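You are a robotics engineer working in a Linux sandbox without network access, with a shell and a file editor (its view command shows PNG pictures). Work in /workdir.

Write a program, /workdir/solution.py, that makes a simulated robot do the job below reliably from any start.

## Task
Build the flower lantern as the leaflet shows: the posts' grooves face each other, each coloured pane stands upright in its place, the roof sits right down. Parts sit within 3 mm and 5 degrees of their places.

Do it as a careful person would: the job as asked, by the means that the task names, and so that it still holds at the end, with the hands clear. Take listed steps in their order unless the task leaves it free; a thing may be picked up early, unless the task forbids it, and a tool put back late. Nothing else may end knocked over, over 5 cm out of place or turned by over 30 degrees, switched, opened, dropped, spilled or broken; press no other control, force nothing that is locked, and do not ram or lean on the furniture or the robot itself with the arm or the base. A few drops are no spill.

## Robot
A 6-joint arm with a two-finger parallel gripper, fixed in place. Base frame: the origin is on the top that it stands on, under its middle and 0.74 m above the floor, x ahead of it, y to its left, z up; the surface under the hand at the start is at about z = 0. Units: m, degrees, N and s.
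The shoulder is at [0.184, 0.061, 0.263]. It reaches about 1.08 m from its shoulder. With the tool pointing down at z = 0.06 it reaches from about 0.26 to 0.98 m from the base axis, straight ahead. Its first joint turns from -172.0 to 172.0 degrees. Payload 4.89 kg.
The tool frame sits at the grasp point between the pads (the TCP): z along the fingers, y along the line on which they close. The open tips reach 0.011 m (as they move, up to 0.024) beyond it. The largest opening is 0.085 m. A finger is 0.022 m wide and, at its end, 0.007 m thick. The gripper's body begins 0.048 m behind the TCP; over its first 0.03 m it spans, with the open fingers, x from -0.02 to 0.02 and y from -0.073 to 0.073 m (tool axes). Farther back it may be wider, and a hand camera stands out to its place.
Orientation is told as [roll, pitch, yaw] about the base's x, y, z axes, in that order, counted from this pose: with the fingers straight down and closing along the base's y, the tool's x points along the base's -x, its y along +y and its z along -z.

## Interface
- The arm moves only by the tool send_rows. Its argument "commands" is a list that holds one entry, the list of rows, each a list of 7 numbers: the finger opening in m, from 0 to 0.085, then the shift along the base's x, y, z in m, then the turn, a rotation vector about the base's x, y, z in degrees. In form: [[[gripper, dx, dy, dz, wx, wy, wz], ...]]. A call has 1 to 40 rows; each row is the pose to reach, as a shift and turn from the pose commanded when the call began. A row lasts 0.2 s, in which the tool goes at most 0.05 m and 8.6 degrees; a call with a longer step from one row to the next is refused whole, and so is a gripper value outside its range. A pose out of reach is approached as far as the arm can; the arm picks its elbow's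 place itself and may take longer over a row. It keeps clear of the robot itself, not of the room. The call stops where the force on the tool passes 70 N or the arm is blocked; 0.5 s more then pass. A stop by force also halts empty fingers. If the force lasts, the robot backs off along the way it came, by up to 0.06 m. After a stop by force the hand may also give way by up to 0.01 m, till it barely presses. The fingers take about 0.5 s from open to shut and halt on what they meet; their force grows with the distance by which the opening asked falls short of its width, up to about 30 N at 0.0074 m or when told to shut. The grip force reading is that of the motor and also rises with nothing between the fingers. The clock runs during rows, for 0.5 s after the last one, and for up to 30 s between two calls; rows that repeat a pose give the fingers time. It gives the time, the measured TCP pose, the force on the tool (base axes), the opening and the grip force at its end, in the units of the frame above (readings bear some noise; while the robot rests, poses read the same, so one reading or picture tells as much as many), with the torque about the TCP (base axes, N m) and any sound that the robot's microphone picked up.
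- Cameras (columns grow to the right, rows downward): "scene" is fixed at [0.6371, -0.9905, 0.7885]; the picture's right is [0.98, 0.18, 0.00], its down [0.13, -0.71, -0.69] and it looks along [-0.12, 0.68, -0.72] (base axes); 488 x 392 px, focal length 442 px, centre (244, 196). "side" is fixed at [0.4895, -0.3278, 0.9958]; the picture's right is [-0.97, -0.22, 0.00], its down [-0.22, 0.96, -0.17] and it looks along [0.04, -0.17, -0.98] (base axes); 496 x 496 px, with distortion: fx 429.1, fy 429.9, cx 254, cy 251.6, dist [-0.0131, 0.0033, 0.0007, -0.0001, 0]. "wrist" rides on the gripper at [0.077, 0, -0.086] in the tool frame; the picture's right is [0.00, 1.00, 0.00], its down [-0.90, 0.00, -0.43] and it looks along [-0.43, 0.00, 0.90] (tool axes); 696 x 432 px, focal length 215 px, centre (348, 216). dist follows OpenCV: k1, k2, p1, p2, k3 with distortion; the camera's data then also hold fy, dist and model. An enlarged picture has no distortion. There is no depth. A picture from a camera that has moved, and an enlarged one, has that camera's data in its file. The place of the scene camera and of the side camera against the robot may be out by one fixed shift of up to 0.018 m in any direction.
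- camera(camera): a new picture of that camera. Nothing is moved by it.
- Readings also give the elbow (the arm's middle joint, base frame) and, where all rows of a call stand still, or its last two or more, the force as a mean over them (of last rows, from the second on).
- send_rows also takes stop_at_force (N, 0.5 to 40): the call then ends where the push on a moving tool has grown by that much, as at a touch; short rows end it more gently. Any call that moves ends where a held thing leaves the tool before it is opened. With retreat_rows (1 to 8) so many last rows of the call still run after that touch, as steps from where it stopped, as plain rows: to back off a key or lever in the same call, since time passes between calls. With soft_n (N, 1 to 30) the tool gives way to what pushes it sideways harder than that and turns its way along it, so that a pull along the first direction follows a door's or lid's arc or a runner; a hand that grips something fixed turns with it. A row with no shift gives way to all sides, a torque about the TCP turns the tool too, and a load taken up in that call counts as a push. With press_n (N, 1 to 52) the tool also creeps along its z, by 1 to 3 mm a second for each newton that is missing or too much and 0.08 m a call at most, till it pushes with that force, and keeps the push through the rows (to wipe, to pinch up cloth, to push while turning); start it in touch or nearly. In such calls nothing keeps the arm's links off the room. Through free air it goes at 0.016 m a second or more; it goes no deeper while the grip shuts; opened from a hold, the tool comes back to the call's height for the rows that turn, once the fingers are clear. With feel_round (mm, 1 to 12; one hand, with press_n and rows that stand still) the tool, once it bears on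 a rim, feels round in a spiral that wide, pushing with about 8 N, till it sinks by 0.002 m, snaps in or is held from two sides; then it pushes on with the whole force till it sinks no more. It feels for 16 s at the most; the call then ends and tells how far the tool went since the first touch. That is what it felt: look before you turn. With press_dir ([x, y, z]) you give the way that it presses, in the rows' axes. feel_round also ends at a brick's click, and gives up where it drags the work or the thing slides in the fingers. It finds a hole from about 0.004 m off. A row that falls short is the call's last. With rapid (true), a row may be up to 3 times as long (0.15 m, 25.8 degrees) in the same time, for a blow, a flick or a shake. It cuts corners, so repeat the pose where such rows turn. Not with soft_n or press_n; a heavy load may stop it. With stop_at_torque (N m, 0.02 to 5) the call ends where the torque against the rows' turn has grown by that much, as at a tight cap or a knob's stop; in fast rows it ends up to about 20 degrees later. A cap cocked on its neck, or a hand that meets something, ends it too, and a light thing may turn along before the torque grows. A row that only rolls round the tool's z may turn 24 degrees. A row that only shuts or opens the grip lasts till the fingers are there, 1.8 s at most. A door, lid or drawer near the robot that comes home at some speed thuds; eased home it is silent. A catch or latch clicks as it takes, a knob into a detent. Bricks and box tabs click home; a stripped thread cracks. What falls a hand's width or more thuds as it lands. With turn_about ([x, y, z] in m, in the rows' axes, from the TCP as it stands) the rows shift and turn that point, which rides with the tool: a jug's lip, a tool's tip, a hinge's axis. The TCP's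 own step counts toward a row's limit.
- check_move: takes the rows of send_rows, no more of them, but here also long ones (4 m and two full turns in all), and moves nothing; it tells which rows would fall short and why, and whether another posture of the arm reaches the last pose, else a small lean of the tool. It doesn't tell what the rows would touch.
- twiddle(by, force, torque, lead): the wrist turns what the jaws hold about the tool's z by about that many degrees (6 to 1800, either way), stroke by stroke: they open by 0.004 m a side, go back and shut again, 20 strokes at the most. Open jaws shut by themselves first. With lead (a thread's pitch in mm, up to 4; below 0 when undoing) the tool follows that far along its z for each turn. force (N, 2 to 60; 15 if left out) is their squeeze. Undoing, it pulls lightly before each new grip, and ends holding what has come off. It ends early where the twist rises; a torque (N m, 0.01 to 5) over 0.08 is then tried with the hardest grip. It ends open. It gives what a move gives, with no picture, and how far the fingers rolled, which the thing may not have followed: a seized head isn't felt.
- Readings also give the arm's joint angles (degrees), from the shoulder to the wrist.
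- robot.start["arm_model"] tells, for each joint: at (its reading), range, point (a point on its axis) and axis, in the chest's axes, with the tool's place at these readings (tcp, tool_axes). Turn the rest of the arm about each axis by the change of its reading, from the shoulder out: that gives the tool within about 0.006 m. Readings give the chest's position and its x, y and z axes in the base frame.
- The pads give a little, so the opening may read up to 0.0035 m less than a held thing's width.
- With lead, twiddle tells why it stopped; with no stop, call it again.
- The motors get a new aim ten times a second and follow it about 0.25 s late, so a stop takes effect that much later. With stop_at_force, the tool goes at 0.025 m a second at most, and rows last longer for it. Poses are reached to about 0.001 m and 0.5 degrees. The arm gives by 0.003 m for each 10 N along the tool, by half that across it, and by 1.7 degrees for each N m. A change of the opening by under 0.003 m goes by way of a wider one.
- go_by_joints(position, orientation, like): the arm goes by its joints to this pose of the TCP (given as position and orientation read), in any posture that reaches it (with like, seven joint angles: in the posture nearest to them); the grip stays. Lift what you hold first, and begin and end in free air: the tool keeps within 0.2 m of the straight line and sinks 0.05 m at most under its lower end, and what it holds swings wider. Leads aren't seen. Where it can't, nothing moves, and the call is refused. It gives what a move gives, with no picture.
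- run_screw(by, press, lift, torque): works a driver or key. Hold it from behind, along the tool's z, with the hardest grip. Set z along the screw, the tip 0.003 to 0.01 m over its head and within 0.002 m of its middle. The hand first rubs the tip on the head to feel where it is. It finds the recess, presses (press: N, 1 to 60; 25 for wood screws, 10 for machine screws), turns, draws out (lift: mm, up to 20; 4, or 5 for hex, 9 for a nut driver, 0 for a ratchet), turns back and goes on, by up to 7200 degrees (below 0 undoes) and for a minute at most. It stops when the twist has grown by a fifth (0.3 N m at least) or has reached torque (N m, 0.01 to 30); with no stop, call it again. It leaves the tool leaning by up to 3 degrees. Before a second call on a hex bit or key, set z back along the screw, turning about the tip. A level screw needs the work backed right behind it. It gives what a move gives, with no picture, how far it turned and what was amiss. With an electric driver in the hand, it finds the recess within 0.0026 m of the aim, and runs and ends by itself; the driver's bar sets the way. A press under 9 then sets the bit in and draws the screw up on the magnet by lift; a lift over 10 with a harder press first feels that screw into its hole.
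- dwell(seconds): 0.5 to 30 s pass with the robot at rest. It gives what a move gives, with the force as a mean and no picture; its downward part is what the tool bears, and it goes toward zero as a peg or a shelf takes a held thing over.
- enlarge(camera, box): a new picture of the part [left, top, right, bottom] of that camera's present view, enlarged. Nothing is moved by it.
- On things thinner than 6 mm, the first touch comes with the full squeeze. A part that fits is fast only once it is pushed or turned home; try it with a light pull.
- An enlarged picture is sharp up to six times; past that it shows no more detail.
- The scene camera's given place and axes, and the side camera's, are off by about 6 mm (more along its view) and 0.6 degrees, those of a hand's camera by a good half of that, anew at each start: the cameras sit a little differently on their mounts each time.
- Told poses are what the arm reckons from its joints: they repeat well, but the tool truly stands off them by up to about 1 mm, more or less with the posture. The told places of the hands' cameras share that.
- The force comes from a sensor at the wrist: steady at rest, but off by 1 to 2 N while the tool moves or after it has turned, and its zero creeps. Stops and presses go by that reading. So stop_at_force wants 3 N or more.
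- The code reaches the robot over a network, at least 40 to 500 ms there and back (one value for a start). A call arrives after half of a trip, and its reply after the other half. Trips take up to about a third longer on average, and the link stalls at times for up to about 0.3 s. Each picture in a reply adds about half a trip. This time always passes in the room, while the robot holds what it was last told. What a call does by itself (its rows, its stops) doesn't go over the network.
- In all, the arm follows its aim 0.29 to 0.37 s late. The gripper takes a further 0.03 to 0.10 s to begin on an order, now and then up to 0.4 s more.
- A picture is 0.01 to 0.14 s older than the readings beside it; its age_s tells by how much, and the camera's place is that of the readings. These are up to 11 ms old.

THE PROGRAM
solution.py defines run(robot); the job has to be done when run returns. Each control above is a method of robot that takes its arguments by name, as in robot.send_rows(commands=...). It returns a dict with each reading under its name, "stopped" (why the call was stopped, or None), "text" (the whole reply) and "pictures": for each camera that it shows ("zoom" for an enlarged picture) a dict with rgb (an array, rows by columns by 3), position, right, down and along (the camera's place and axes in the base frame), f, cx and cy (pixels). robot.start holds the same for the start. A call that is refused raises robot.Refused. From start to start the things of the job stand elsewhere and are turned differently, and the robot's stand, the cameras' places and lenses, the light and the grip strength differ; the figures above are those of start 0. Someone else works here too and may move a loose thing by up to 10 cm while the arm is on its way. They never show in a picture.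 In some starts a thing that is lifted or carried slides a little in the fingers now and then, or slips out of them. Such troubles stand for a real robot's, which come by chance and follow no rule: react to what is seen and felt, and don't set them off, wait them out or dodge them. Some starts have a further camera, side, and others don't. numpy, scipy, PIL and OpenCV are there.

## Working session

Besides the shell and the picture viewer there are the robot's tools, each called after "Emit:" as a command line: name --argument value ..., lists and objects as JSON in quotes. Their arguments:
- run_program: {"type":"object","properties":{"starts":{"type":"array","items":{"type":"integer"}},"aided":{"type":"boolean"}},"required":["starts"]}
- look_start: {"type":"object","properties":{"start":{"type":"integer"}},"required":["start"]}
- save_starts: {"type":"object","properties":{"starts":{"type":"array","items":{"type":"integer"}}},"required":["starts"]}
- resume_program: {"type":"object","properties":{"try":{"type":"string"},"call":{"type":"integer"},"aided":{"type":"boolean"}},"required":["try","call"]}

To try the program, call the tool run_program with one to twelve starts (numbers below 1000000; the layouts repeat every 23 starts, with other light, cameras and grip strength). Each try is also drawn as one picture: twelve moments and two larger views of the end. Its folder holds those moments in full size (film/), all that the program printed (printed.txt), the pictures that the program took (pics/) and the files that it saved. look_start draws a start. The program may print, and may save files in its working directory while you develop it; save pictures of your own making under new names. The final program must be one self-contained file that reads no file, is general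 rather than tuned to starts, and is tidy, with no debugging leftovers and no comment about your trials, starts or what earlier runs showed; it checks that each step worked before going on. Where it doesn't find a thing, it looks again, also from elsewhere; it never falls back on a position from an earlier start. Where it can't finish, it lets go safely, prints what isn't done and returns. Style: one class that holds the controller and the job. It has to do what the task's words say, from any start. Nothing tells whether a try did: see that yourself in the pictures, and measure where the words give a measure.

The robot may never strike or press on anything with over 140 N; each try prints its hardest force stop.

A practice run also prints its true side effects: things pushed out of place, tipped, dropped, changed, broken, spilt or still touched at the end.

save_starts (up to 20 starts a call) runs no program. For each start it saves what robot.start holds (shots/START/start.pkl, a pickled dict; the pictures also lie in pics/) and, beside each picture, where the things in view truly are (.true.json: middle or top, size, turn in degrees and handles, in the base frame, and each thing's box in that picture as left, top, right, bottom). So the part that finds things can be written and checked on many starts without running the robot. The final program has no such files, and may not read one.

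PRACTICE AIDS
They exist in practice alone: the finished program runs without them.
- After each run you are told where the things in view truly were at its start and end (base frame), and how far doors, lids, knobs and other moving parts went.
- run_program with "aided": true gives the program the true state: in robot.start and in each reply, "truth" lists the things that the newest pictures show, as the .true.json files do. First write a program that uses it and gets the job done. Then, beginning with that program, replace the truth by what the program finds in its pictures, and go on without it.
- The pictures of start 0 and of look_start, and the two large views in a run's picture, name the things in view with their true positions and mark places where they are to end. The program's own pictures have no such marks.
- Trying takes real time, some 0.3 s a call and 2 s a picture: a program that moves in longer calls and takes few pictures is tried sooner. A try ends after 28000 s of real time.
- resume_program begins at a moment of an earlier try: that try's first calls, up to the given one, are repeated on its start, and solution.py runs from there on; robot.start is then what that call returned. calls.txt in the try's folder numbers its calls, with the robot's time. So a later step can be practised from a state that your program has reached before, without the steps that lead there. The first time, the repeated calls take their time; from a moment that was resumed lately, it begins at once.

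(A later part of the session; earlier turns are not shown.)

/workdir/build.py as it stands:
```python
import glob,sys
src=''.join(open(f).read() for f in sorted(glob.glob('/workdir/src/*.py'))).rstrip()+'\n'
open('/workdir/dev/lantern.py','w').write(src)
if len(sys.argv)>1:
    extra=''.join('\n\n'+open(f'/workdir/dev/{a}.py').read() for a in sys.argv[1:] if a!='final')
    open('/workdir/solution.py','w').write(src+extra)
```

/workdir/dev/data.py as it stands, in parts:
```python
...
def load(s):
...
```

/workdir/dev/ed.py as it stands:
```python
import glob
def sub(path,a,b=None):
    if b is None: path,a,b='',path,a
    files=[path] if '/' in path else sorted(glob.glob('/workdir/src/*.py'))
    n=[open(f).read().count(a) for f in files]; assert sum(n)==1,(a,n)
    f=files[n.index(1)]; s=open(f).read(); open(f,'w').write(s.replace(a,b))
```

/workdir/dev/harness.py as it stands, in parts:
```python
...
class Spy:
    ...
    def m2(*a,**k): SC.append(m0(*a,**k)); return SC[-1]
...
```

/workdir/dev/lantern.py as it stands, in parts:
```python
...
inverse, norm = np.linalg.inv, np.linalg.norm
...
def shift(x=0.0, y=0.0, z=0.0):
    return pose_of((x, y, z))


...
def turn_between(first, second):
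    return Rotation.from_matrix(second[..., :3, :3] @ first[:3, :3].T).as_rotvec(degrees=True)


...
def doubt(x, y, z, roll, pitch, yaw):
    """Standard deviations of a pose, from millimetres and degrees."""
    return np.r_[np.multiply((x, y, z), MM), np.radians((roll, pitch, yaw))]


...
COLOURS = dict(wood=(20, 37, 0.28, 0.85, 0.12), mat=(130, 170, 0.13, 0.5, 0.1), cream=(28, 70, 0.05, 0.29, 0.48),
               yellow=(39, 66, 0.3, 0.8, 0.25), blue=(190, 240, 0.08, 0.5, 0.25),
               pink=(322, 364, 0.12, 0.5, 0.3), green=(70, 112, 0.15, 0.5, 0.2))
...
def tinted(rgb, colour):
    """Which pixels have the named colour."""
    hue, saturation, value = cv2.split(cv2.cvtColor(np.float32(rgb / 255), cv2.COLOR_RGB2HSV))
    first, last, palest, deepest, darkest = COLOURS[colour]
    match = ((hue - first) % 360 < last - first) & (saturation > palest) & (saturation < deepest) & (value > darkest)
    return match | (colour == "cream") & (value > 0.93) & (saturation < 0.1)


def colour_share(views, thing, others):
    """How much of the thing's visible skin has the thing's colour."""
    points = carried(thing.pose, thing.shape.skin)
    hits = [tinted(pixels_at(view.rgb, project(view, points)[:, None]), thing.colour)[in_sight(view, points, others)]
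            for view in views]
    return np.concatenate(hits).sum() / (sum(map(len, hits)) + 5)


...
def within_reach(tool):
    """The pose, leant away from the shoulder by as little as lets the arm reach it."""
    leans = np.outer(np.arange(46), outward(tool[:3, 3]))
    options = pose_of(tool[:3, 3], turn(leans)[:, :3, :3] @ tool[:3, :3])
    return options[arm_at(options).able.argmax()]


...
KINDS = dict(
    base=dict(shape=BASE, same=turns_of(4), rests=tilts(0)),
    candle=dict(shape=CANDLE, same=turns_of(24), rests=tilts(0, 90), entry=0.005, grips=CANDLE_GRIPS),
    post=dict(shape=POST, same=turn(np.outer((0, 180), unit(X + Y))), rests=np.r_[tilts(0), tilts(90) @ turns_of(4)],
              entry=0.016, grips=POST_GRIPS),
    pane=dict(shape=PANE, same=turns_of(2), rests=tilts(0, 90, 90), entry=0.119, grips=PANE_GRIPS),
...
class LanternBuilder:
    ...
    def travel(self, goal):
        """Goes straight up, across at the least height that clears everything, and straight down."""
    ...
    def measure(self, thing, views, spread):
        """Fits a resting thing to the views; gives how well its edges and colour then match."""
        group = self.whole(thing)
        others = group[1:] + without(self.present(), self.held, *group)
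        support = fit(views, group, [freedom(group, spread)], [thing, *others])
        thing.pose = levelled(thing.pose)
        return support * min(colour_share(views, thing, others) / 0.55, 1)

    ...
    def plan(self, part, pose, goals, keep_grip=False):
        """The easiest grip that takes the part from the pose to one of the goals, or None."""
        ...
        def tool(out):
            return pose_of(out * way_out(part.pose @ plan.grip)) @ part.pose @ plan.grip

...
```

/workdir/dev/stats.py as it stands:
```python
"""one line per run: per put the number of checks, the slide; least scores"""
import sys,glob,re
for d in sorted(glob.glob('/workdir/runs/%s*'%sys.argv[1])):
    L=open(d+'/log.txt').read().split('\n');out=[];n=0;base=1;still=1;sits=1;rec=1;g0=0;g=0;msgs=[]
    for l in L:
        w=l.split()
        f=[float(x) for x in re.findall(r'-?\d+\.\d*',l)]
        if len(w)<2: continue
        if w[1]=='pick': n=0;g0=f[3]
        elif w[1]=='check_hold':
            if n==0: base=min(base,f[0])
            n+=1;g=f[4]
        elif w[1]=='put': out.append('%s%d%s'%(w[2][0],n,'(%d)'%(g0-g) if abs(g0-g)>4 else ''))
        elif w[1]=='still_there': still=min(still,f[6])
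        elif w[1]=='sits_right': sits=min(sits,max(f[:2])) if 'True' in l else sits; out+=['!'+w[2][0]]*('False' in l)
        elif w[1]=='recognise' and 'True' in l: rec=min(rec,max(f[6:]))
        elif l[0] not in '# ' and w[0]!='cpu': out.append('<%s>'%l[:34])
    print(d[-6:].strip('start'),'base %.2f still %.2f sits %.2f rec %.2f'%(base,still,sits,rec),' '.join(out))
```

```bash
cd /workdir; cat > /tmp/t4.py <<'E'
import pickle,numpy as np,collections
R=pickle.load(open('/tmp/m1.pkl','rb'))+pickle.load(open('/tmp/m2.pkl','rb'))
np.set_printoptions(precision=2,suppress=True,linewidth=220)
print(len(R),len({r['run'] for r in R}))
G=collections.defaultdict(list)
for r in R:
    w=r['who'][0] if r['who'][0]!='best_pose' else r['who'][1]+'*'
    if w=='still_there' and len(r['rgb'])>1: continue
    r['score']=r['support']*min(r['share']/.55,1)
    G[w,r['run'],r['n'],r['name'],tuple((r['pose'][:2,3]*20).round()) if r['kind']=='post' and w!='guesses' else 0].append(r)
B=collections.defaultdict(list)
for k,v in G.items(): 
    r=max(v,key=lambda r:r['score']);B[k[0],r['name']].append(r)
for k in sorted(B):
    if k[0]=='recognise': continue
    v=sorted(B[k],key=lambda r:r['score'])
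    v2=[r for r in v if r['run']!='030_start373' or r['n']<70]
    print(k,len(v),' '.join('%.2f/%.2f'%(r['support'],r['share']) for r in v2[:12]))
E
python /tmp/t4.py
```

```text
4387 32
('guesses', 'base') 42 0.07/0.48 0.09/0.38 0.11/0.54 0.12/0.59 0.13/0.68 0.14/0.64 0.21/0.37 0.23/0.49 0.31/0.97 0.68/0.55 0.81/0.99 0.81/0.99
('guesses', 'blue pane') 4 0.76/0.99 0.77/0.71 0.78/0.99 0.79/0.67
('guesses', 'candle') 44 0.27/0.27 0.22/0.46 0.34/0.37 0.36/0.45 0.30/0.58 0.50/0.97 0.71/0.92 0.71/0.93 0.72/0.93 0.72/0.84 0.73/0.75 0.73/0.79
('guesses', 'green pane') 5 0.71/0.91 0.75/0.93 0.77/0.84 0.80/0.98 0.88/0.99
('guesses', 'pink pane') 4 0.68/0.99 0.75/0.80 0.79/0.95 0.90/0.76
('guesses', 'post') 31 0.20/0.91 0.20/0.96 0.20/0.60 0.21/0.60 0.23/0.64 0.23/0.95 0.26/0.81 0.27/0.70 0.34/0.96 0.35/0.96 0.44/0.77 0.46/0.72
('guesses', 'roof') 38 0.72/0.85 0.72/0.84 0.73/0.83 0.74/0.89 0.74/0.88 0.74/0.89 0.74/0.84 0.74/0.89 0.75/0.81 0.75/0.88 0.75/0.82 0.75/0.89
('guesses', 'yellow pane') 4 0.74/0.99 0.79/0.99 0.81/0.99 0.84/0.98
('recognise*', 'base') 43 0.09/0.00 0.09/0.00 0.00/0.62 0.54/0.95 0.55/0.96 0.56/0.98 0.56/0.93 0.61/0.98 0.62/0.99 0.64/0.86 0.65/0.98 0.67/0.99
('recognise*', 'blue pane') 36 0.71/0.99 0.72/0.76 0.72/0.76 0.73/0.76 0.73/0.76 0.73/0.89 0.73/0.76 0.75/0.77 0.75/0.76 0.75/0.98 0.75/0.77 0.76/0.78
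('recognise*', 'candle') 54 0.14/0.00 0.14/0.00 0.19/0.07 0.14/0.36 0.71/0.55 0.72/0.84 0.73/0.94 0.79/0.88 0.79/0.89 0.80/0.87 0.82/0.92 0.82/0.91
('recognise*', 'green pane') 45 0.17/0.51 0.68/0.93 0.69/0.89 0.69/0.89 0.69/0.89 0.69/0.89 0.70/0.90 0.70/0.89 0.71/0.93 0.71/0.93 0.71/0.93 0.71/0.89
('recognise*', 'pink pane') 36 0.67/0.99 0.71/0.68 0.71/0.95 0.72/0.95 0.72/0.95 0.72/0.96 0.73/0.96 0.74/0.95 0.74/0.92 0.74/0.90 0.74/0.96 0.75/0.92
('recognise*', 'post') 157 0.19/0.93 0.22/0.60 0.31/0.94 0.42/0.76 0.44/0.88 0.50/0.87 0.55/0.91 0.56/0.89 0.57/0.84 0.57/0.81 0.59/0.85 0.60/0.80
('recognise*', 'roof') 38 0.26/0.39 0.61/0.83 0.62/0.83 0.64/0.89 0.64/0.89 0.64/0.86 0.64/0.89 0.65/0.89 0.66/0.83 0.66/0.89 0.66/0.89 0.68/0.86
('recognise*', 'yellow pane') 36 0.73/0.88 0.75/0.99 0.77/0.95 0.81/0.98 0.81/0.97 0.83/0.97 0.84/0.98 0.84/0.98 0.84/0.98 0.84/0.98 0.84/0.98 0.84/0.97
('sits_right*', 'blue pane') 30 0.81/0.36 0.82/0.37 0.86/0.36 0.83/0.38 0.80/0.40 0.82/0.40 0.84/0.39 0.84/0.40 0.88/0.39 0.85/0.41 0.80/0.44 0.86/0.41
('sits_right*', 'candle') 31 0.80/0.95 0.80/0.95 0.80/0.97 0.81/0.95 0.81/0.98 0.81/0.97 0.83/0.95 0.84/0.94 0.84/0.97 0.84/0.97 0.85/0.98 0.85/0.97
('sits_right*', 'green pane') 29 0.72/0.43 0.74/0.45 0.78/0.43 0.74/0.49 0.74/0.49 0.72/0.51 0.78/0.47 0.74/0.52 0.73/0.56 0.84/0.49 0.78/0.53 0.76/0.56
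('sits_right*', 'pink pane') 29 0.54/0.19 0.41/0.37 0.82/0.40 0.82/0.46 0.90/0.43 0.90/0.43 0.81/0.49 0.90/0.45 0.85/0.47 0.86/0.47 0.89/0.46 0.89/0.46
('sits_right*', 'post') 123 0.59/0.96 0.60/0.95 0.60/0.96 0.61/0.95 0.62/0.83 0.62/0.96 0.62/0.93 0.62/0.96 0.62/0.98 0.63/0.84 0.63/0.96 0.63/0.94
('sits_right*', 'roof') 28 0.67/0.88 0.67/0.88 0.69/0.88 0.69/0.88 0.70/0.88 0.70/0.88 0.71/0.88 0.71/0.88 0.72/0.88 0.73/0.88 0.73/0.88 0.74/0.88
('sits_right*', 'yellow pane') 28 0.80/0.86 0.82/0.89 0.82/0.86 0.82/0.81 0.83/0.82 0.83/0.83 0.83/0.83 0.83/0.87 0.84/0.82 0.84/0.85 0.84/0.87 0.84/0.80
('still_there', 'blue pane') 68 0.77/0.91 0.77/0.95 0.77/0.95 0.77/0.86 0.77/0.78 0.77/0.95 0.78/0.86 0.78/0.86 0.78/0.82 0.79/0.95 0.79/0.90 0.80/0.93
('still_there', 'candle') 100 0.05/0.00 0.18/0.00 0.86/0.12 0.88/0.33 0.88/0.34 0.88/0.42 0.88/0.47 0.82/0.51 0.88/0.48 0.88/0.49 0.81/0.56 0.84/0.79
('still_there', 'green pane') 80 0.74/0.95 0.76/0.95 0.77/0.95 0.78/0.83 0.78/0.95 0.78/0.95 0.80/0.95 0.80/0.95 0.80/0.95 0.80/0.95 0.80/0.95 0.81/0.95
('still_there', 'pink pane') 64 0.72/0.91 0.74/0.86 0.77/0.88 0.78/0.91 0.78/0.93 0.78/0.88 0.79/0.80 0.79/0.80 0.79/0.72 0.79/0.86 0.79/0.95 0.80/0.88
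('still_there', 'post') 292 0.27/0.94 0.54/0.92 0.54/0.90 0.56/0.94 0.56/0.91 0.58/0.94 0.59/0.94 0.60/0.96 0.60/0.94 0.61/0.96 0.61/0.94 0.61/0.95
('still_there', 'roof') 70 0.24/0.03 0.75/0.88 0.79/0.87 0.79/0.88 0.80/0.88 0.80/0.87 0.80/0.88 0.80/0.88 0.80/0.88 0.80/0.87 0.80/0.88 0.81/0.88
('still_there', 'yellow pane') 64 0.77/0.95 0.77/0.95 0.78/0.96 0.79/0.95 0.80/0.87 0.80/0.95 0.80/0.95 0.81/0.95 0.82/0.95 0.82/0.88 0.82/0.95 0.82/0.95
```

```bash
cd /workdir; cat > /tmp/t5.py <<'E'
import pickle,numpy as np,collections,cv2
from lantern import tinted,COLOURS
R=pickle.load(open('/tmp/m1.pkl','rb'))+pickle.load(open('/tmp/m2.pkl','rb'))
np.set_printoptions(precision=2,suppress=True,linewidth=220)
for col in COLOURS:
  for who in ('guesses','recognise'):
    M=[]
    for r in R:
        if r['colour']==col and r['support']>.6 and r['who'][0]==who:
            for rgb in r['rgb']:
                if len(rgb)>15:
                    rgb=np.float32(rgb)[:,None];h=cv2.cvtColor(rgb/255,cv2.COLOR_RGB2HSV)[:,0]
                    if col=='pink': h[:,0]=(h[:,0]+180)%360+180
                    M.append([*np.median(h,0),tinted(rgb,col).mean()])
    if M:
        P=np.percentile(M,[0,2,10,50,90,98,100],axis=0)
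        print(col,who,len(M),COLOURS[col]);print('  H',P[:,0].round(),'S',P[:,1],'V',P[:,2],'share',P[:4,3])
E
./p /tmp/t5.py
```

```text
wood guesses 672 (20, 37, 0.28, 0.85, 0.12)
  H [26. 27. 28. 29. 31. 32. 91.] S [0.29 0.38 0.42 0.49 0.52 0.6  0.67] V [0.22 0.29 0.42 0.55 0.69 0.76 0.88] share [0.33 0.75 0.8  0.9 ]
wood recognise 383 (20, 37, 0.28, 0.85, 0.12)
  H [26. 27. 27. 29. 30. 31. 34.] S [0.35 0.41 0.43 0.53 0.62 0.64 0.65] V [0.22 0.25 0.28 0.51 0.68 0.74 0.83] share [0.53 0.79 0.84 0.96]
cream guesses 160 (28, 70, 0.05, 0.29, 0.48)
  H [ 28.  31.  39.  42.  54.  96. 228.] S [0.04 0.05 0.08 0.13 0.17 0.36 0.52] V [0.55 0.67 0.77 0.9  0.97 1.   1.04] share [0.   0.08 0.75 0.93]
cream recognise 150 (28, 70, 0.05, 0.29, 0.48)
  H [ 38.  38.  39.  42.  56.  95. 231.] S [0.01 0.04 0.06 0.14 0.18 0.19 0.19] V [0.61 0.65 0.69 0.83 0.98 0.99 1.06] share [0.07 0.37 0.68 0.88]
yellow guesses 23 (39, 66, 0.3, 0.8, 0.25)
  H [44. 44. 45. 46. 50. 54. 55.] S [0.45 0.46 0.47 0.6  0.62 0.63 0.63] V [0.48 0.48 0.48 0.55 0.94 0.97 0.98] share [1. 1. 1. 1.]
yellow recognise 76 (39, 66, 0.3, 0.8, 0.25)
  H [44. 45. 45. 46. 47. 55. 60.] S [0.34 0.42 0.54 0.55 0.57 0.6  0.62] V [0.39 0.42 0.44 0.63 0.83 0.96 0.98] share [0.69 0.92 0.98 1.  ]
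blue guesses 56 (190, 240, 0.08, 0.5, 0.25)
  H [212. 212. 214. 215. 271. 271. 271.] S [0.12 0.12 0.12 0.28 0.31 0.32 0.33] V [0.41 0.42 0.45 0.57 0.7  0.88 0.89] share [0.25 0.25 0.33 0.96]
blue recognise 76 (190, 240, 0.08, 0.5, 0.25)
  H [211. 212. 213. 215. 219. 244. 268.] S [0.12 0.13 0.23 0.27 0.33 0.34 0.34] V [0.37 0.38 0.41 0.56 0.68 0.81 0.9 ] share [0.05 0.32 0.6  0.96]
pink guesses 60 (322, 364, 0.12, 0.5, 0.3)
  H [336. 339. 340. 348. 364. 365. 365.] S [0.22 0.24 0.26 0.3  0.33 0.34 0.34] V [0.35 0.36 0.4  0.6  0.86 0.94 0.98] share [0.43 0.43 0.45 0.96]
pink recognise 76 (322, 364, 0.12, 0.5, 0.3)
  H [337. 337. 338. 342. 349. 356. 367.] S [0.22 0.26 0.28 0.29 0.3  0.32 0.38] V [0.37 0.51 0.55 0.63 0.72 0.93 0.98] share [0.29 0.72 0.94 0.98]
green guesses 40 (70, 112, 0.15, 0.5, 0.2)
  H [ 78.  79.  87.  92.  97.  98. 100.] S [0.22 0.23 0.24 0.28 0.3  0.31 0.31] V [0.31 0.4  0.44 0.55 0.73 0.78 0.81] share [0.75 0.76 0.76 1.  ]
green recognise 100 (70, 112, 0.15, 0.5, 0.2)
  H [ 76.  84.  85.  94.  97.  99. 101.] S [0.19 0.21 0.23 0.27 0.28 0.3  0.31] V [0.37 0.39 0.42 0.49 0.73 0.82 0.93] share [0.68 0.76 0.91 0.92]
```

```bash
cd /workdir; cat > /tmp/e.py <<'E'
from ed import sub
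sub('''    def measure(self, thing, views, spread):
        """Fits a resting thing to the views; gives how well its edges and colour then match."""
''','''    def measure(self, thing, views, spread, lenience=0.65):
        """Fits a resting thing to the views; gives how well its edges and colour then match.

        Shade and glare spoil colours, so the edges alone count for as much as the lenience says."""
''')
sub("return support * min(colour_share(views, thing, others) / 0.55, 1)","return support * np.clip(colour_share(views, thing, others) / 0.55, lenience, 1)")
sub("score = self.measure(thing, views, doubt(2, 2, 2, 3, 3, 6))","score = self.measure(thing, views, doubt(2, 2, 2, 3, 3, 6), 0 if thing.kind == \"pane\" else 0.45)")
sub("haunts=[], tries=0, **KINDS","haunts=[], tries=0, failed_grips=[], **KINDS")
sub('''        if keep_grip:
            first = np.where''','''        for grip in part.failed_grips[1:]:  # after two failures, a grip from another side is worth more effort
            first += 2 * (norm(turn_between(grip, part.grips.poses), axis=1) < 25)
        if keep_grip:
            first = np.where''')
sub('''        self.travel(within_reach(shift(z=0.06) @ tool(0.045)))
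''','''        part.failed_grips.append(plan.grip)
        self.travel(within_reach(shift(z=0.06) @ tool(0.045)))
''')
sub('''            raise RuntimeError("it is caught on something")
''','''            raise RuntimeError("it is caught on something")
        part.failed_grips.clear()
''')
E
./p /tmp/e.py; python build.py harness; awk 'length>120' dev/lantern.py | wc -l
```

```text
0
```

Emit:
run_program --starts '[373,377,378,379,380,381,382,383,384,385,386,387]'

```text
start 373: the program ran to its end; ended at 512 s after 346 calls; force stops 0; side effects: none; picture: runs/031_start373/film.png
truly, at the start (base frame, m): lantern post middle [0.3, -0.358, 0.08], turned 45.0 degrees; lantern post middle [0.342, -0.4, 0.08], turned -45.0 degrees; lantern post middle [0.346, -0.312, 0.08], turned -135.0 degrees; lantern post middle [0.388, -0.354, 0.08], turned 135.0 degrees; pink flower pane middle [0.682, -0.598, 0.067], turned -45.0 degrees; yellow flower pane middle [0.604, -0.676, 0.067], turned -45.0 degrees; green flower pane middle [0.721, -0.559, 0.067], turned -45.0 degrees; blue flower pane middle [0.643, -0.637, 0.067], turned -45.0 degrees; battery candle middle [0.347, -0.71, 0.024], turned -130.0 degrees; lantern roof middle [0.482, -0.31, 0.038], turned -45.0 degrees; lantern base middle [0.491, -0.499, 0.029], turned -45.0 degrees
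truly, at the end (base frame, m): lantern post middle [0.491, -0.56, 0.095], turned 45.0 degrees; lantern post middle [0.43, -0.499, 0.095], turned -45.0 degrees; lantern post middle [0.491, -0.438, 0.095], turned -135.0 degrees; lantern post middle [0.552, -0.499, 0.095], turned 135.0 degrees; pink flower pane middle [0.46, -0.53, 0.098], turned -45.0 degrees; yellow flower pane middle [0.522, -0.53, 0.098], turned -135.0 degrees; green flower pane middle [0.521, -0.469, 0.098], turned -45.0 degrees; blue flower pane middle [0.461, -0.469, 0.098], turned -135.0 degrees; battery candle middle [0.491, -0.499, 0.067], turned -133.0 degrees; lantern roof middle [0.49, -0.499, 0.182], turned -45.0 degrees; lantern base middle [0.491, -0.499, 0.029], turned -45.0 degrees; lantern work board middle [0.53, -0.46, 0.017], turned -45.0 degrees
The lantern is built.
cpu 43

start 377: the program ran to its end; ended at 520 s after 306 calls; force stops 0; side effects: none; picture: runs/031_start377/film.png
truly, at the start (base frame, m): lantern post middle [0.3, -0.358, 0.08], turned 45.0 degrees; lantern post middle [0.342, -0.4, 0.08], turned -45.0 degrees; lantern post middle [0.346, -0.312, 0.08], turned -135.0 degrees; lantern post middle [0.388, -0.354, 0.08], turned 135.0 degrees; pink flower pane middle [0.682, -0.598, 0.067], turned -45.0 degrees; yellow flower pane middle [0.604, -0.676, 0.067], turned -45.0 degrees; green flower pane middle [0.721, -0.559, 0.067], turned -45.0 degrees; blue flower pane middle [0.643, -0.637, 0.067], turned -45.0 degrees; battery candle middle [0.63, -0.486, 0.033], turned 41.0 degrees; lantern roof middle [0.43, -0.263, 0.038], turned -33.0 degrees; lantern base middle [0.491, -0.499, 0.029], turned -45.0 degrees; lantern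 work board middle [0.53, -0.46, 0.017], turned -45.0 degrees
truly, at the end (base frame, m): lantern post middle [0.491, -0.56, 0.095], turned 45.0 degrees; lantern post middle [0.43, -0.499, 0.095], turned -44.0 degrees; lantern post middle [0.49, -0.439, 0.095], turned -135.0 degrees; lantern post middle [0.551, -0.499, 0.095], turned 135.0 degrees; pink flower pane middle [0.46, -0.53, 0.098], turned -45.0 degrees; yellow flower pane middle [0.521, -0.53, 0.098], turned -135.0 degrees; green flower pane middle [0.52, -0.469, 0.098], turned -45.0 degrees; blue flower pane middle [0.46, -0.469, 0.098], turned -135.0 degrees; battery candle middle [0.49, -0.499, 0.067], turned 44.0 degrees; lantern roof middle [0.491, -0.499, 0.182], turned -45.0 degrees; lantern base middle [0.491, -0.499, 0.029], turned -45.0 degrees; lantern work board middle [0.529, -0.461, 0.017], turned -45.0 degrees
The lantern is built.
cpu 31

start 378: the program ran to its end; ended at 451 s after 306 calls; force stops 0; side effects: none; picture: runs/031_start378/film.png
truly, at the start (base frame, m): lantern post middle [0.3, -0.429, 0.08], turned 45.0 degrees; lantern post middle [0.342, -0.471, 0.08], turned -45.0 degrees; lantern post middle [0.346, -0.383, 0.08], turned -135.0 degrees; lantern post middle [0.388, -0.425, 0.08], turned 135.0 degrees; pink flower pane middle [0.682, -0.669, 0.067], turned -45.0 degrees; yellow flower pane middle [0.604, -0.747, 0.067], turned -45.0 degrees; green flower pane middle [0.721, -0.63, 0.067], turned -45.0 degrees; blue flower pane middle [0.643, -0.708, 0.067], turned -45.0 degrees; battery candle middle [0.613, -0.459, 0.033], turned -11.0 degrees; lantern roof middle [0.482, -0.381, 0.038], turned -45.0 degrees; lantern base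 middle [0.491, -0.57, 0.029], turned -45.0 degrees; lantern work board middle [0.53, -0.531, 0.017], turned -45.0 degrees
truly, at the end (base frame, m): lantern post middle [0.491, -0.631, 0.095], turned 45.0 degrees; lantern post middle [0.43, -0.57, 0.095], turned -45.0 degrees; lantern post middle [0.491, -0.509, 0.095], turned -135.0 degrees; lantern post middle [0.552, -0.57, 0.095], turned 135.0 degrees; pink flower pane middle [0.46, -0.6, 0.098], turned -45.0 degrees; yellow flower pane middle [0.522, -0.6, 0.098], turned -135.0 degrees; green flower pane middle [0.521, -0.54, 0.098], turned -45.0 degrees; blue flower pane middle [0.46, -0.539, 0.098], turned -135.0 degrees; battery candle middle [0.491, -0.57, 0.067], turned 4.0 degrees; lantern roof middle [0.491, -0.57, 0.182], turned -45.0 degrees; lantern base middle [0.491, -0.57, 0.029], turned -45.0 degrees; lantern work board middle [0.53, -0.531, 0.017], turned -45.0 degrees
The lantern is built.
cpu 31

start 379: the program ran to its end; ended at 439 s after 307 calls; force stops 0; side effects: none; picture: runs/031_start379/film.png
truly, at the start (base frame, m): lantern post middle [0.3, -0.429, 0.08], turned 45.0 degrees; lantern post middle [0.342, -0.471, 0.08], turned -45.0 degrees; lantern post middle [0.346, -0.383, 0.08], turned -135.0 degrees; lantern post middle [0.388, -0.425, 0.08], turned 135.0 degrees; pink flower pane middle [0.682, -0.669, 0.067], turned -45.0 degrees; yellow flower pane middle [0.604, -0.747, 0.067], turned -45.0 degrees; green flower pane middle [0.721, -0.63, 0.067], turned -45.0 degrees; blue flower pane middle [0.643, -0.708, 0.067], turned -45.0 degrees; battery candle middle [0.601, -0.622, 0.033], turned 147.0 degrees; lantern roof middle [0.445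, -0.345, 0.038], turned 37.0 degrees; lantern leaflet middle [0.702, -0.305, 0.133], turned -46.0 degrees; lantern base middle [0.491, -0.57, 0.029], turned -45.0 degrees
truly, at the end (base frame, m): lantern post middle [0.491, -0.631, 0.095], turned 45.0 degrees; lantern post middle [0.43, -0.57, 0.095], turned -45.0 degrees; lantern post middle [0.491, -0.509, 0.095], turned -135.0 degrees; lantern post middle [0.552, -0.57, 0.095], turned 135.0 degrees; pink flower pane middle [0.46, -0.6, 0.098], turned -45.0 degrees; yellow flower pane middle [0.522, -0.6, 0.098], turned -135.0 degrees; green flower pane middle [0.521, -0.54, 0.098], turned -45.0 degrees; blue flower pane middle [0.461, -0.539, 0.098], turned -135.0 degrees; battery candle middle [0.491, -0.57, 0.067], turned 147.0 degrees; lantern roof middle [0.491, -0.57, 0.182], turned 45.0 degrees; lantern base middle [0.491, -0.57, 0.029], turned -45.0 degrees; lantern work board middle [0.53, -0.531, 0.017], turned -45.0 degrees
The lantern is built.
cpu 30

start 380: the program ran to its end; ended at 598 s after 335 calls; force stops 0; side effects: none; picture: runs/031_start380/film.png
truly, at the start (base frame, m): lantern post middle [0.371, -0.287, 0.08], turned 45.0 degrees; lantern post middle [0.413, -0.33, 0.08], turned -45.0 degrees; lantern post middle [0.416, -0.241, 0.08], turned -135.0 degrees; lantern post middle [0.459, -0.284, 0.08], turned 135.0 degrees; pink flower pane middle [0.752, -0.528, 0.067], turned -45.0 degrees; yellow flower pane middle [0.675, -0.605, 0.067], turned -45.0 degrees; green flower pane middle [0.791, -0.489, 0.067], turned -45.0 degrees; blue flower pane middle [0.713, -0.566, 0.067], turned -45.0 degrees; battery candle middle [0.462, -0.487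, 0.028], turned 123.0 degrees; lantern roof middle [0.552, -0.24, 0.038], turned -45.0 degrees; lantern base middle [0.561, -0.429, 0.029], turned -45.0 degrees; lantern work board middle [0.6, -0.39, 0.017], turned -45.0 degrees; lantern leaflet middle [0.798, -0.199, 0.133], turned -44.0 degrees
truly, at the end (base frame, m): lantern post middle [0.561, -0.489, 0.095], turned 45.0 degrees; lantern post middle [0.501, -0.428, 0.095], turned -45.0 degrees; lantern post middle [0.562, -0.368, 0.095], turned -135.0 degrees; lantern post middle [0.622, -0.428, 0.095], turned 135.0 degrees; pink flower pane middle [0.531, -0.459, 0.098], turned -45.0 degrees; yellow flower pane middle [0.592, -0.458, 0.098], turned -135.0 degrees; green flower pane middle [0.592, -0.398, 0.098], turned -45.0 degrees; blue flower pane middle [0.532, -0.398, 0.098], turned -135.0 degrees; battery candle middle [0.561, -0.429, 0.067], turned 140.0 degrees; lantern roof middle [0.561, -0.429, 0.182], turned -45.0 degrees; lantern base middle [0.561, -0.429, 0.029], turned -45.0 degrees; lantern work board middle [0.6, -0.39, 0.017], turned -45.0 degrees; lantern leaflet middle [0.798, -0.199, 0.133], turned -44.0 degrees
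candle: it is no longer where it was
The lantern is built.
cpu 40

start 381: the program ran to its end; ended at 463 s after 311 calls; force stops 0; side effects: none; picture: runs/031_start381/film.png
truly, at the start (base frame, m): lantern post middle [0.371, -0.216, 0.08], turned 45.0 degrees; lantern post middle [0.413, -0.259, 0.08], turned -45.0 degrees; lantern post middle [0.416, -0.17, 0.08], turned -135.0 degrees; lantern post middle [0.459, -0.213, 0.08], turned 135.0 degrees; pink flower pane middle [0.752, -0.457, 0.067], turned -45.0 degrees; yellow flower pane middle [0.675, -0.535, 0.067], turned -45.0 degrees; green flower pane middle [0.791, -0.418, 0.067], turned -45.0 degrees; blue flower pane middle [0.713, -0.496, 0.067], turned -45.0 degrees; battery candle middle [0.621, -0.578, 0.028], turned -35.0 degrees; lantern roof middle [0.552, -0.169, 0.038], turned -45.0 degrees; lantern base middle [0.561, -0.358, 0.029], turned -45.0 degrees; lantern work board middle [0.6, -0.319, 0.017], turned -45.0 degrees; lantern leaflet middle [0.775, -0.104, 0.133], turned -46.0 degrees
truly, at the end (base frame, m): lantern post middle [0.562, -0.419, 0.095], turned 45.0 degrees; lantern post middle [0.501, -0.358, 0.095], turned -45.0 degrees; lantern post middle [0.562, -0.297, 0.095], turned -135.0 degrees; lantern post middle [0.622, -0.358, 0.095], turned 135.0 degrees; pink flower pane middle [0.531, -0.389, 0.098], turned -45.0 degrees; yellow flower pane middle [0.592, -0.387, 0.098], turned -135.0 degrees; green flower pane middle [0.592, -0.327, 0.098], turned -45.0 degrees; blue flower pane middle [0.531, -0.327, 0.098], turned -135.0 degrees; battery candle middle [0.562, -0.358, 0.067], turned -30.0 degrees; lantern roof middle [0.562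, -0.358, 0.182], turned -45.0 degrees; lantern base middle [0.561, -0.358, 0.029], turned -45.0 degrees; lantern work board middle [0.6, -0.319, 0.017], turned -45.0 degrees
The lantern is built.
cpu 32

start 382: the program ran to its end; ended at 448 s after 307 calls; force stops 0; side effects: none; picture: runs/031_start382/film.png
truly, at the start (base frame, m): lantern post middle [0.371, -0.287, 0.08], turned 45.0 degrees; lantern post middle [0.413, -0.33, 0.08], turned -45.0 degrees; lantern post middle [0.416, -0.241, 0.08], turned -135.0 degrees; lantern post middle [0.459, -0.284, 0.08], turned 135.0 degrees; pink flower pane middle [0.752, -0.528, 0.067], turned -45.0 degrees; yellow flower pane middle [0.675, -0.605, 0.067], turned -45.0 degrees; green flower pane middle [0.791, -0.489, 0.067], turned -45.0 degrees; blue flower pane middle [0.713, -0.566, 0.067], turned -45.0 degrees; battery candle middle [0.374, -0.351, 0.033], turned -40.0 degrees; lantern roof middle [0.552, -0.24, 0.038], turned -45.0 degrees; lantern leaflet middle [0.767, -0.157, 0.133], turned -45.0 degrees; lantern work board middle [0.6, -0.39, 0.017], turned -45.0 degrees; lantern base middle [0.561, -0.429, 0.029], turned -45.0 degrees
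truly, at the end (base frame, m): lantern post middle [0.562, -0.489, 0.095], turned 44.0 degrees; lantern post middle [0.501, -0.428, 0.095], turned -45.0 degrees; lantern post middle [0.562, -0.367, 0.095], turned -135.0 degrees; lantern post middle [0.623, -0.428, 0.095], turned 135.0 degrees; pink flower pane middle [0.531, -0.459, 0.098], turned -45.0 degrees; yellow flower pane middle [0.593, -0.459, 0.098], turned -135.0 degrees; green flower pane middle [0.592, -0.398, 0.098], turned -45.0 degrees; blue flower pane middle [0.532, -0.398, 0.098], turned -135.0 degrees; battery candle middle [0.561, -0.429, 0.067], turned -101.0 degrees; lantern roof middle [0.562, -0.429, 0.182], turned -45.0 degrees; lantern base middle [0.562, -0.428, 0.029], turned -45.0 degrees; lantern work board middle [0.601, -0.389, 0.017], turned -45.0 degrees
The lantern is built.
cpu 30

start 383: the program ran to its end; ended at 471 s after 307 calls; force stops 0; side effects: none; picture: runs/031_start383/film.png
truly, at the start (base frame, m): lantern post middle [0.3, -0.358, 0.08], turned 45.0 degrees; lantern post middle [0.342, -0.4, 0.08], turned -45.0 degrees; lantern post middle [0.346, -0.312, 0.08], turned -135.0 degrees; lantern post middle [0.388, -0.354, 0.08], turned 135.0 degrees; pink flower pane middle [0.682, -0.598, 0.067], turned -45.0 degrees; yellow flower pane middle [0.604, -0.676, 0.067], turned -45.0 degrees; green flower pane middle [0.721, -0.559, 0.067], turned -45.0 degrees; blue flower pane middle [0.643, -0.637, 0.067], turned -45.0 degrees; battery candle middle [0.684, -0.716, 0.033], turned 168.0 degrees; lantern roof middle [0.482, -0.31, 0.038], turned -45.0 degrees; lantern leaflet middle [0.722, -0.269, 0.133], turned -45.0 degrees
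truly, at the end (base frame, m): lantern post middle [0.491, -0.56, 0.095], turned 45.0 degrees; lantern post middle [0.43, -0.499, 0.095], turned -45.0 degrees; lantern post middle [0.49, -0.439, 0.095], turned -135.0 degrees; lantern post middle [0.551, -0.499, 0.095], turned 135.0 degrees; pink flower pane middle [0.46, -0.53, 0.098], turned -45.0 degrees; yellow flower pane middle [0.521, -0.53, 0.098], turned -135.0 degrees; green flower pane middle [0.52, -0.469, 0.098], turned -45.0 degrees; blue flower pane middle [0.46, -0.469, 0.098], turned -135.0 degrees; battery candle middle [0.49, -0.499, 0.067], turned 168.0 degrees; lantern roof middle [0.491, -0.499, 0.182], turned -45.0 degrees; lantern base middle [0.491, -0.499, 0.029], turned -45.0 degrees; lantern work board middle [0.53, -0.46, 0.017], turned -45.0 degrees; lantern leaflet middle [0.722, -0.269, 0.133], turned -45.0 degrees
The lantern is built.
cpu 30

start 384: the program ran to its end; ended at 533 s after 310 calls; force stops 0; side effects: none; picture: runs/031_start384/film.png
truly, at the start (base frame, m): lantern post middle [0.264, -0.393, 0.08], turned 45.0 degrees; lantern post middle [0.307, -0.436, 0.08], turned -45.0 degrees; lantern post middle [0.31, -0.347, 0.08], turned -135.0 degrees; lantern post middle [0.353, -0.39, 0.08], turned 135.0 degrees; pink flower pane middle [0.646, -0.634, 0.067], turned -45.0 degrees; yellow flower pane middle [0.568, -0.711, 0.067], turned -45.0 degrees; green flower pane middle [0.685, -0.595, 0.067], turned -45.0 degrees; blue flower pane middle [0.607, -0.672, 0.067], turned -45.0 degrees; battery candle middle [0.677, -0.53, 0.033], turned -64.0 degrees; lantern roof middle [0.446, -0.346, 0.038], turned -45.0 degrees
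truly, at the end (base frame, m): lantern post middle [0.455, -0.595, 0.095], turned 46.0 degrees; lantern post middle [0.395, -0.534, 0.095], turned -45.0 degrees; lantern post middle [0.456, -0.474, 0.095], turned -135.0 degrees; lantern post middle [0.516, -0.534, 0.095], turned 135.0 degrees; pink flower pane middle [0.425, -0.565, 0.098], turned -45.0 degrees; yellow flower pane middle [0.486, -0.565, 0.098], turned -135.0 degrees; green flower pane middle [0.485, -0.504, 0.098], turned -45.0 degrees; blue flower pane middle [0.425, -0.504, 0.098], turned -135.0 degrees; battery candle middle [0.456, -0.534, 0.067], turned -64.0 degrees; lantern roof middle [0.456, -0.535, 0.182], turned -45.0 degrees; lantern base middle [0.456, -0.535, 0.029], turned -45.0 degrees; lantern work board middle [0.494, -0.496, 0.017], turned -45.0 degrees; lantern leaflet middle [0.747, -0.355, 0.133], turned -47.0 degrees
The lantern is built.
cpu 31

start 385: the program ran to its end; ended at 573 s after 309 calls; force stops 0; side effects: none; picture: runs/031_start385/film.png
truly, at the start (base frame, m): lantern post middle [0.3, -0.358, 0.08], turned 45.0 degrees; lantern post middle [0.342, -0.4, 0.08], turned -45.0 degrees; lantern post middle [0.346, -0.312, 0.08], turned -135.0 degrees; lantern post middle [0.388, -0.354, 0.08], turned 135.0 degrees; pink flower pane middle [0.682, -0.598, 0.067], turned -45.0 degrees; yellow flower pane middle [0.604, -0.676, 0.067], turned -45.0 degrees; green flower pane middle [0.721, -0.559, 0.067], turned -45.0 degrees; blue flower pane middle [0.643, -0.637, 0.067], turned -45.0 degrees; battery candle middle [0.562, -0.397, 0.033], turned 164.0 degrees; lantern roof middle [0.482, -0.31, 0.038], turned -45.0 degrees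; lantern leaflet middle [0.661, -0.213, 0.133], turned -46.0 degrees
truly, at the end (base frame, m): lantern post middle [0.49, -0.56, 0.095], turned 45.0 degrees; lantern post middle [0.43, -0.499, 0.095], turned -45.0 degrees; lantern post middle [0.49, -0.439, 0.095], turned -135.0 degrees; lantern post middle [0.551, -0.499, 0.095], turned 135.0 degrees; pink flower pane middle [0.46, -0.53, 0.098], turned -45.0 degrees; yellow flower pane middle [0.521, -0.529, 0.098], turned -135.0 degrees; green flower pane middle [0.52, -0.469, 0.098], turned -45.0 degrees; blue flower pane middle [0.46, -0.469, 0.098], turned -135.0 degrees; battery candle middle [0.49, -0.499, 0.067], turned 164.0 degrees; lantern roof middle [0.491, -0.5, 0.182], turned -45.0 degrees; lantern base middle [0.491, -0.499, 0.029], turned -45.0 degrees; lantern work board middle [0.53, -0.46, 0.017], turned -45.0 degrees
The lantern is built.
cpu 32

start 386: the program ran to its end; ended at 460 s after 307 calls; force stops 0; side effects: none; picture: runs/031_start386/film.png
truly, at the start (base frame, m): lantern post middle [0.335, -0.322, 0.08], turned 45.0 degrees; lantern post middle [0.378, -0.365, 0.08], turned -45.0 degrees; lantern post middle [0.381, -0.276, 0.08], turned -135.0 degrees; lantern post middle [0.424, -0.319, 0.08], turned 135.0 degrees; pink flower pane middle [0.717, -0.563, 0.067], turned -45.0 degrees; yellow flower pane middle [0.639, -0.641, 0.067], turned -45.0 degrees; green flower pane middle [0.756, -0.524, 0.067], turned -45.0 degrees; blue flower pane middle [0.678, -0.602, 0.067], turned -45.0 degrees; battery candle middle [0.494, -0.592, 0.028], turned -67.0 degrees; lantern roof middle [0.517, -0.275, 0.038], turned -45.0 degrees; lantern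 base middle [0.526, -0.464, 0.029], turned -45.0 degrees; lantern work board middle [0.565, -0.425, 0.017], turned -45.0 degrees
truly, at the end (base frame, m): lantern post middle [0.526, -0.524, 0.095], turned 45.0 degrees; lantern post middle [0.465, -0.464, 0.095], turned -45.0 degrees; lantern post middle [0.526, -0.403, 0.095], turned -135.0 degrees; lantern post middle [0.587, -0.464, 0.095], turned 135.0 degrees; pink flower pane middle [0.495, -0.494, 0.098], turned -45.0 degrees; yellow flower pane middle [0.557, -0.493, 0.098], turned -135.0 degrees; green flower pane middle [0.557, -0.433, 0.098], turned -45.0 degrees; blue flower pane middle [0.496, -0.433, 0.098], turned -135.0 degrees; battery candle middle [0.526, -0.463, 0.067], turned -67.0 degrees; lantern roof middle [0.527, -0.463, 0.182], turned -45.0 degrees; lantern base middle [0.526, -0.464, 0.029], turned -45.0 degrees; lantern work board middle [0.565, -0.425, 0.017], turned -45.0 degrees
The lantern is built.
cpu 33

start 387: the program ran to its end; ended at 502 s after 306 calls; force stops 0; side effects: none; picture: runs/031_start387/film.png
truly, at the start (base frame, m): lantern post middle [0.335, -0.393, 0.08], turned 45.0 degrees; lantern post middle [0.378, -0.436, 0.08], turned -45.0 degrees; lantern post middle [0.381, -0.347, 0.08], turned -135.0 degrees; lantern post middle [0.424, -0.39, 0.08], turned 135.0 degrees; pink flower pane middle [0.717, -0.634, 0.067], turned -45.0 degrees; yellow flower pane middle [0.639, -0.711, 0.067], turned -45.0 degrees; green flower pane middle [0.756, -0.595, 0.067], turned -45.0 degrees; blue flower pane middle [0.678, -0.672, 0.067], turned -45.0 degrees; battery candle middle [0.607, -0.598, 0.033], turned 139.0 degrees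; lantern roof middle [0.517, -0.346, 0.038], turned -45.0 degrees; lantern leaflet middle [0.759, -0.287, 0.133], turned -45.0 degrees; lantern work board middle [0.565, -0.496, 0.017], turned -45.0 degrees; lantern base middle [0.526, -0.535, 0.029], turned -45.0 degrees
truly, at the end (base frame, m): lantern post middle [0.526, -0.596, 0.095], turned 45.0 degrees; lantern post middle [0.465, -0.535, 0.095], turned -45.0 degrees; lantern post middle [0.526, -0.474, 0.095], turned -135.0 degrees; lantern post middle [0.587, -0.535, 0.095], turned 135.0 degrees; pink flower pane middle [0.495, -0.566, 0.098], turned -45.0 degrees; yellow flower pane middle [0.557, -0.565, 0.098], turned -135.0 degrees; green flower pane middle [0.556, -0.504, 0.098], turned -45.0 degrees; blue flower pane middle [0.496, -0.504, 0.098], turned -135.0 degrees; battery candle middle [0.526, -0.535, 0.067], turned 139.0 degrees; lantern roof middle [0.526, -0.535, 0.182], turned -45.0 degrees; lantern base middle [0.526, -0.535, 0.029], turned -45.0 degrees; lantern work board middle [0.565, -0.496, 0.017], turned -45.0 degrees
The lantern is built.
cpu 31
```

```bash
cd /workdir; python dev/stats.py 031; for s in 359 367 372 375; do echo $s; awk '{print $4}' runs/02[89]_start$s/calls.txt | cut -c1 | tr -d '\n'; echo; done
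```

```text
373 base 0.59 still 0.56 sits 0.56 rec 0.57 c2(7) p2 p2 p2 p2 g2 b2 y2 p3 r2 <The lantern is built.>
377 base 0.64 still 0.70 sits 0.69 rec 0.64 c2 p2 p2 p2 p2 g2 b2(7) y2 p2 r2 <The lantern is built.>
378 base 0.51 still 0.66 sits 0.65 rec 0.69 c2 p2 p2 p2 p2 g2 b2 y2 p2 r2 <The lantern is built.>
379 base 0.63 still 0.68 sits 0.68 rec 0.67 c2 p2 p2 p2 p2 g2 b2 y2 p2 r2 <The lantern is built.>
380 base 0.61 still 0.54 sits 0.65 rec 0.68 <candle: it is no longer where it w> c2 p2 p2 p2 p2 g2 b2 y3 p2 r2 <The lantern is built.>
381 base 0.64 still 0.65 sits 0.60 rec 0.67 c2 p2 p2 p2 p2 g2 b2 y2 p3 r2 <The lantern is built.>
382 base 0.59 still 0.68 sits 0.63 rec 0.65 c2(5) p2 p2 p2 p2(4) g2(15) b2 y2 p2 r2 <The lantern is built.>
383 base 0.53 still 0.66 sits 0.57 rec 0.65 c2 p2 p2 p2 p2 g2 b2 y2 p2 r2 <The lantern is built.>
384 base 0.61 still 0.63 sits 0.58 rec 0.66 c2 p2 p2 p2 p2(10) g2 b2 y3(4) p2 r2 <The lantern is built.>
385 base 0.53 still 0.64 sits 0.59 rec 0.67 c2 p2 p2 p2 p2 g2 b2 y3 p2 r2 <The lantern is built.>
386 base 0.56 still 0.58 sits 0.57 rec 0.60 c2 p2 p2 p2 p2 g2 b2 y2 p2 r2 <The lantern is built.>
387 base 0.48 still 0.64 sits 0.68 rec 0.70 c2 p2 p2 p2 p2 g2 b2 y2 p2 r2 <The lantern is built.>
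359
sssccsesesesesesesesesesesesesesesessssseeesseeessssssesesesessssseeesseeesssssssesesesessssseeesseeesssssssesesesessssseeesseeesssssssesesesessssseeesseeesssssssesesesessssseeesseeesssssssesesesessssseeesseeesssssssesesesessssseeesseeesseeessseeesseeessseeesssseeessssesesesessssseeesseeesssssssesesesesesesessssseeeseseseseeesseeessssssseses
367
sssccsesesesesesesesesesesesesesesessssseeesseeessssssesesesessssseeesseeesssssssesesesessssseeesseeesssssssesesesessssseeesseeesssssssesesesessssseeesseeesssssssesesesessssseeesseeesssssssesesesessssseeesseeesssssssesesesessssseeesseeesssssssesesesessssseeesseeesssssssesesesesesesessssseeeseseseseeesseeessssssseses
372
sssccsesesesesesesesesesesesesesesessssseeesseeessssssesesesessssseeesseeesssssssesesesessssseeesseeesssssssesesesessssseeesseeesssssssesesesessssseeesseeesssssssesesesessssseeesseeesssssssesesesessssseeesseeesssssssesesesessssseeesseeesssssssesesesessssseeesseeesssssssesesesesesesessssseeeseseseseeesseeessssssseses
375
sssccsesesesesesesesesesesesesesesessssseeesseeessssssesesesessssseeesseeesssssssesesesessssseeesseeesssssssesesesessssseeesseeesssssssesesesessssseeesseeesssssssesesesessssseeesseeesssssssesesesessssseeesseeesseeessseeesssseeesssesesesessssseeesseeesssssssesesesessssseeesseeesssssssesesesesesesessssseeesseeessssssseses
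```

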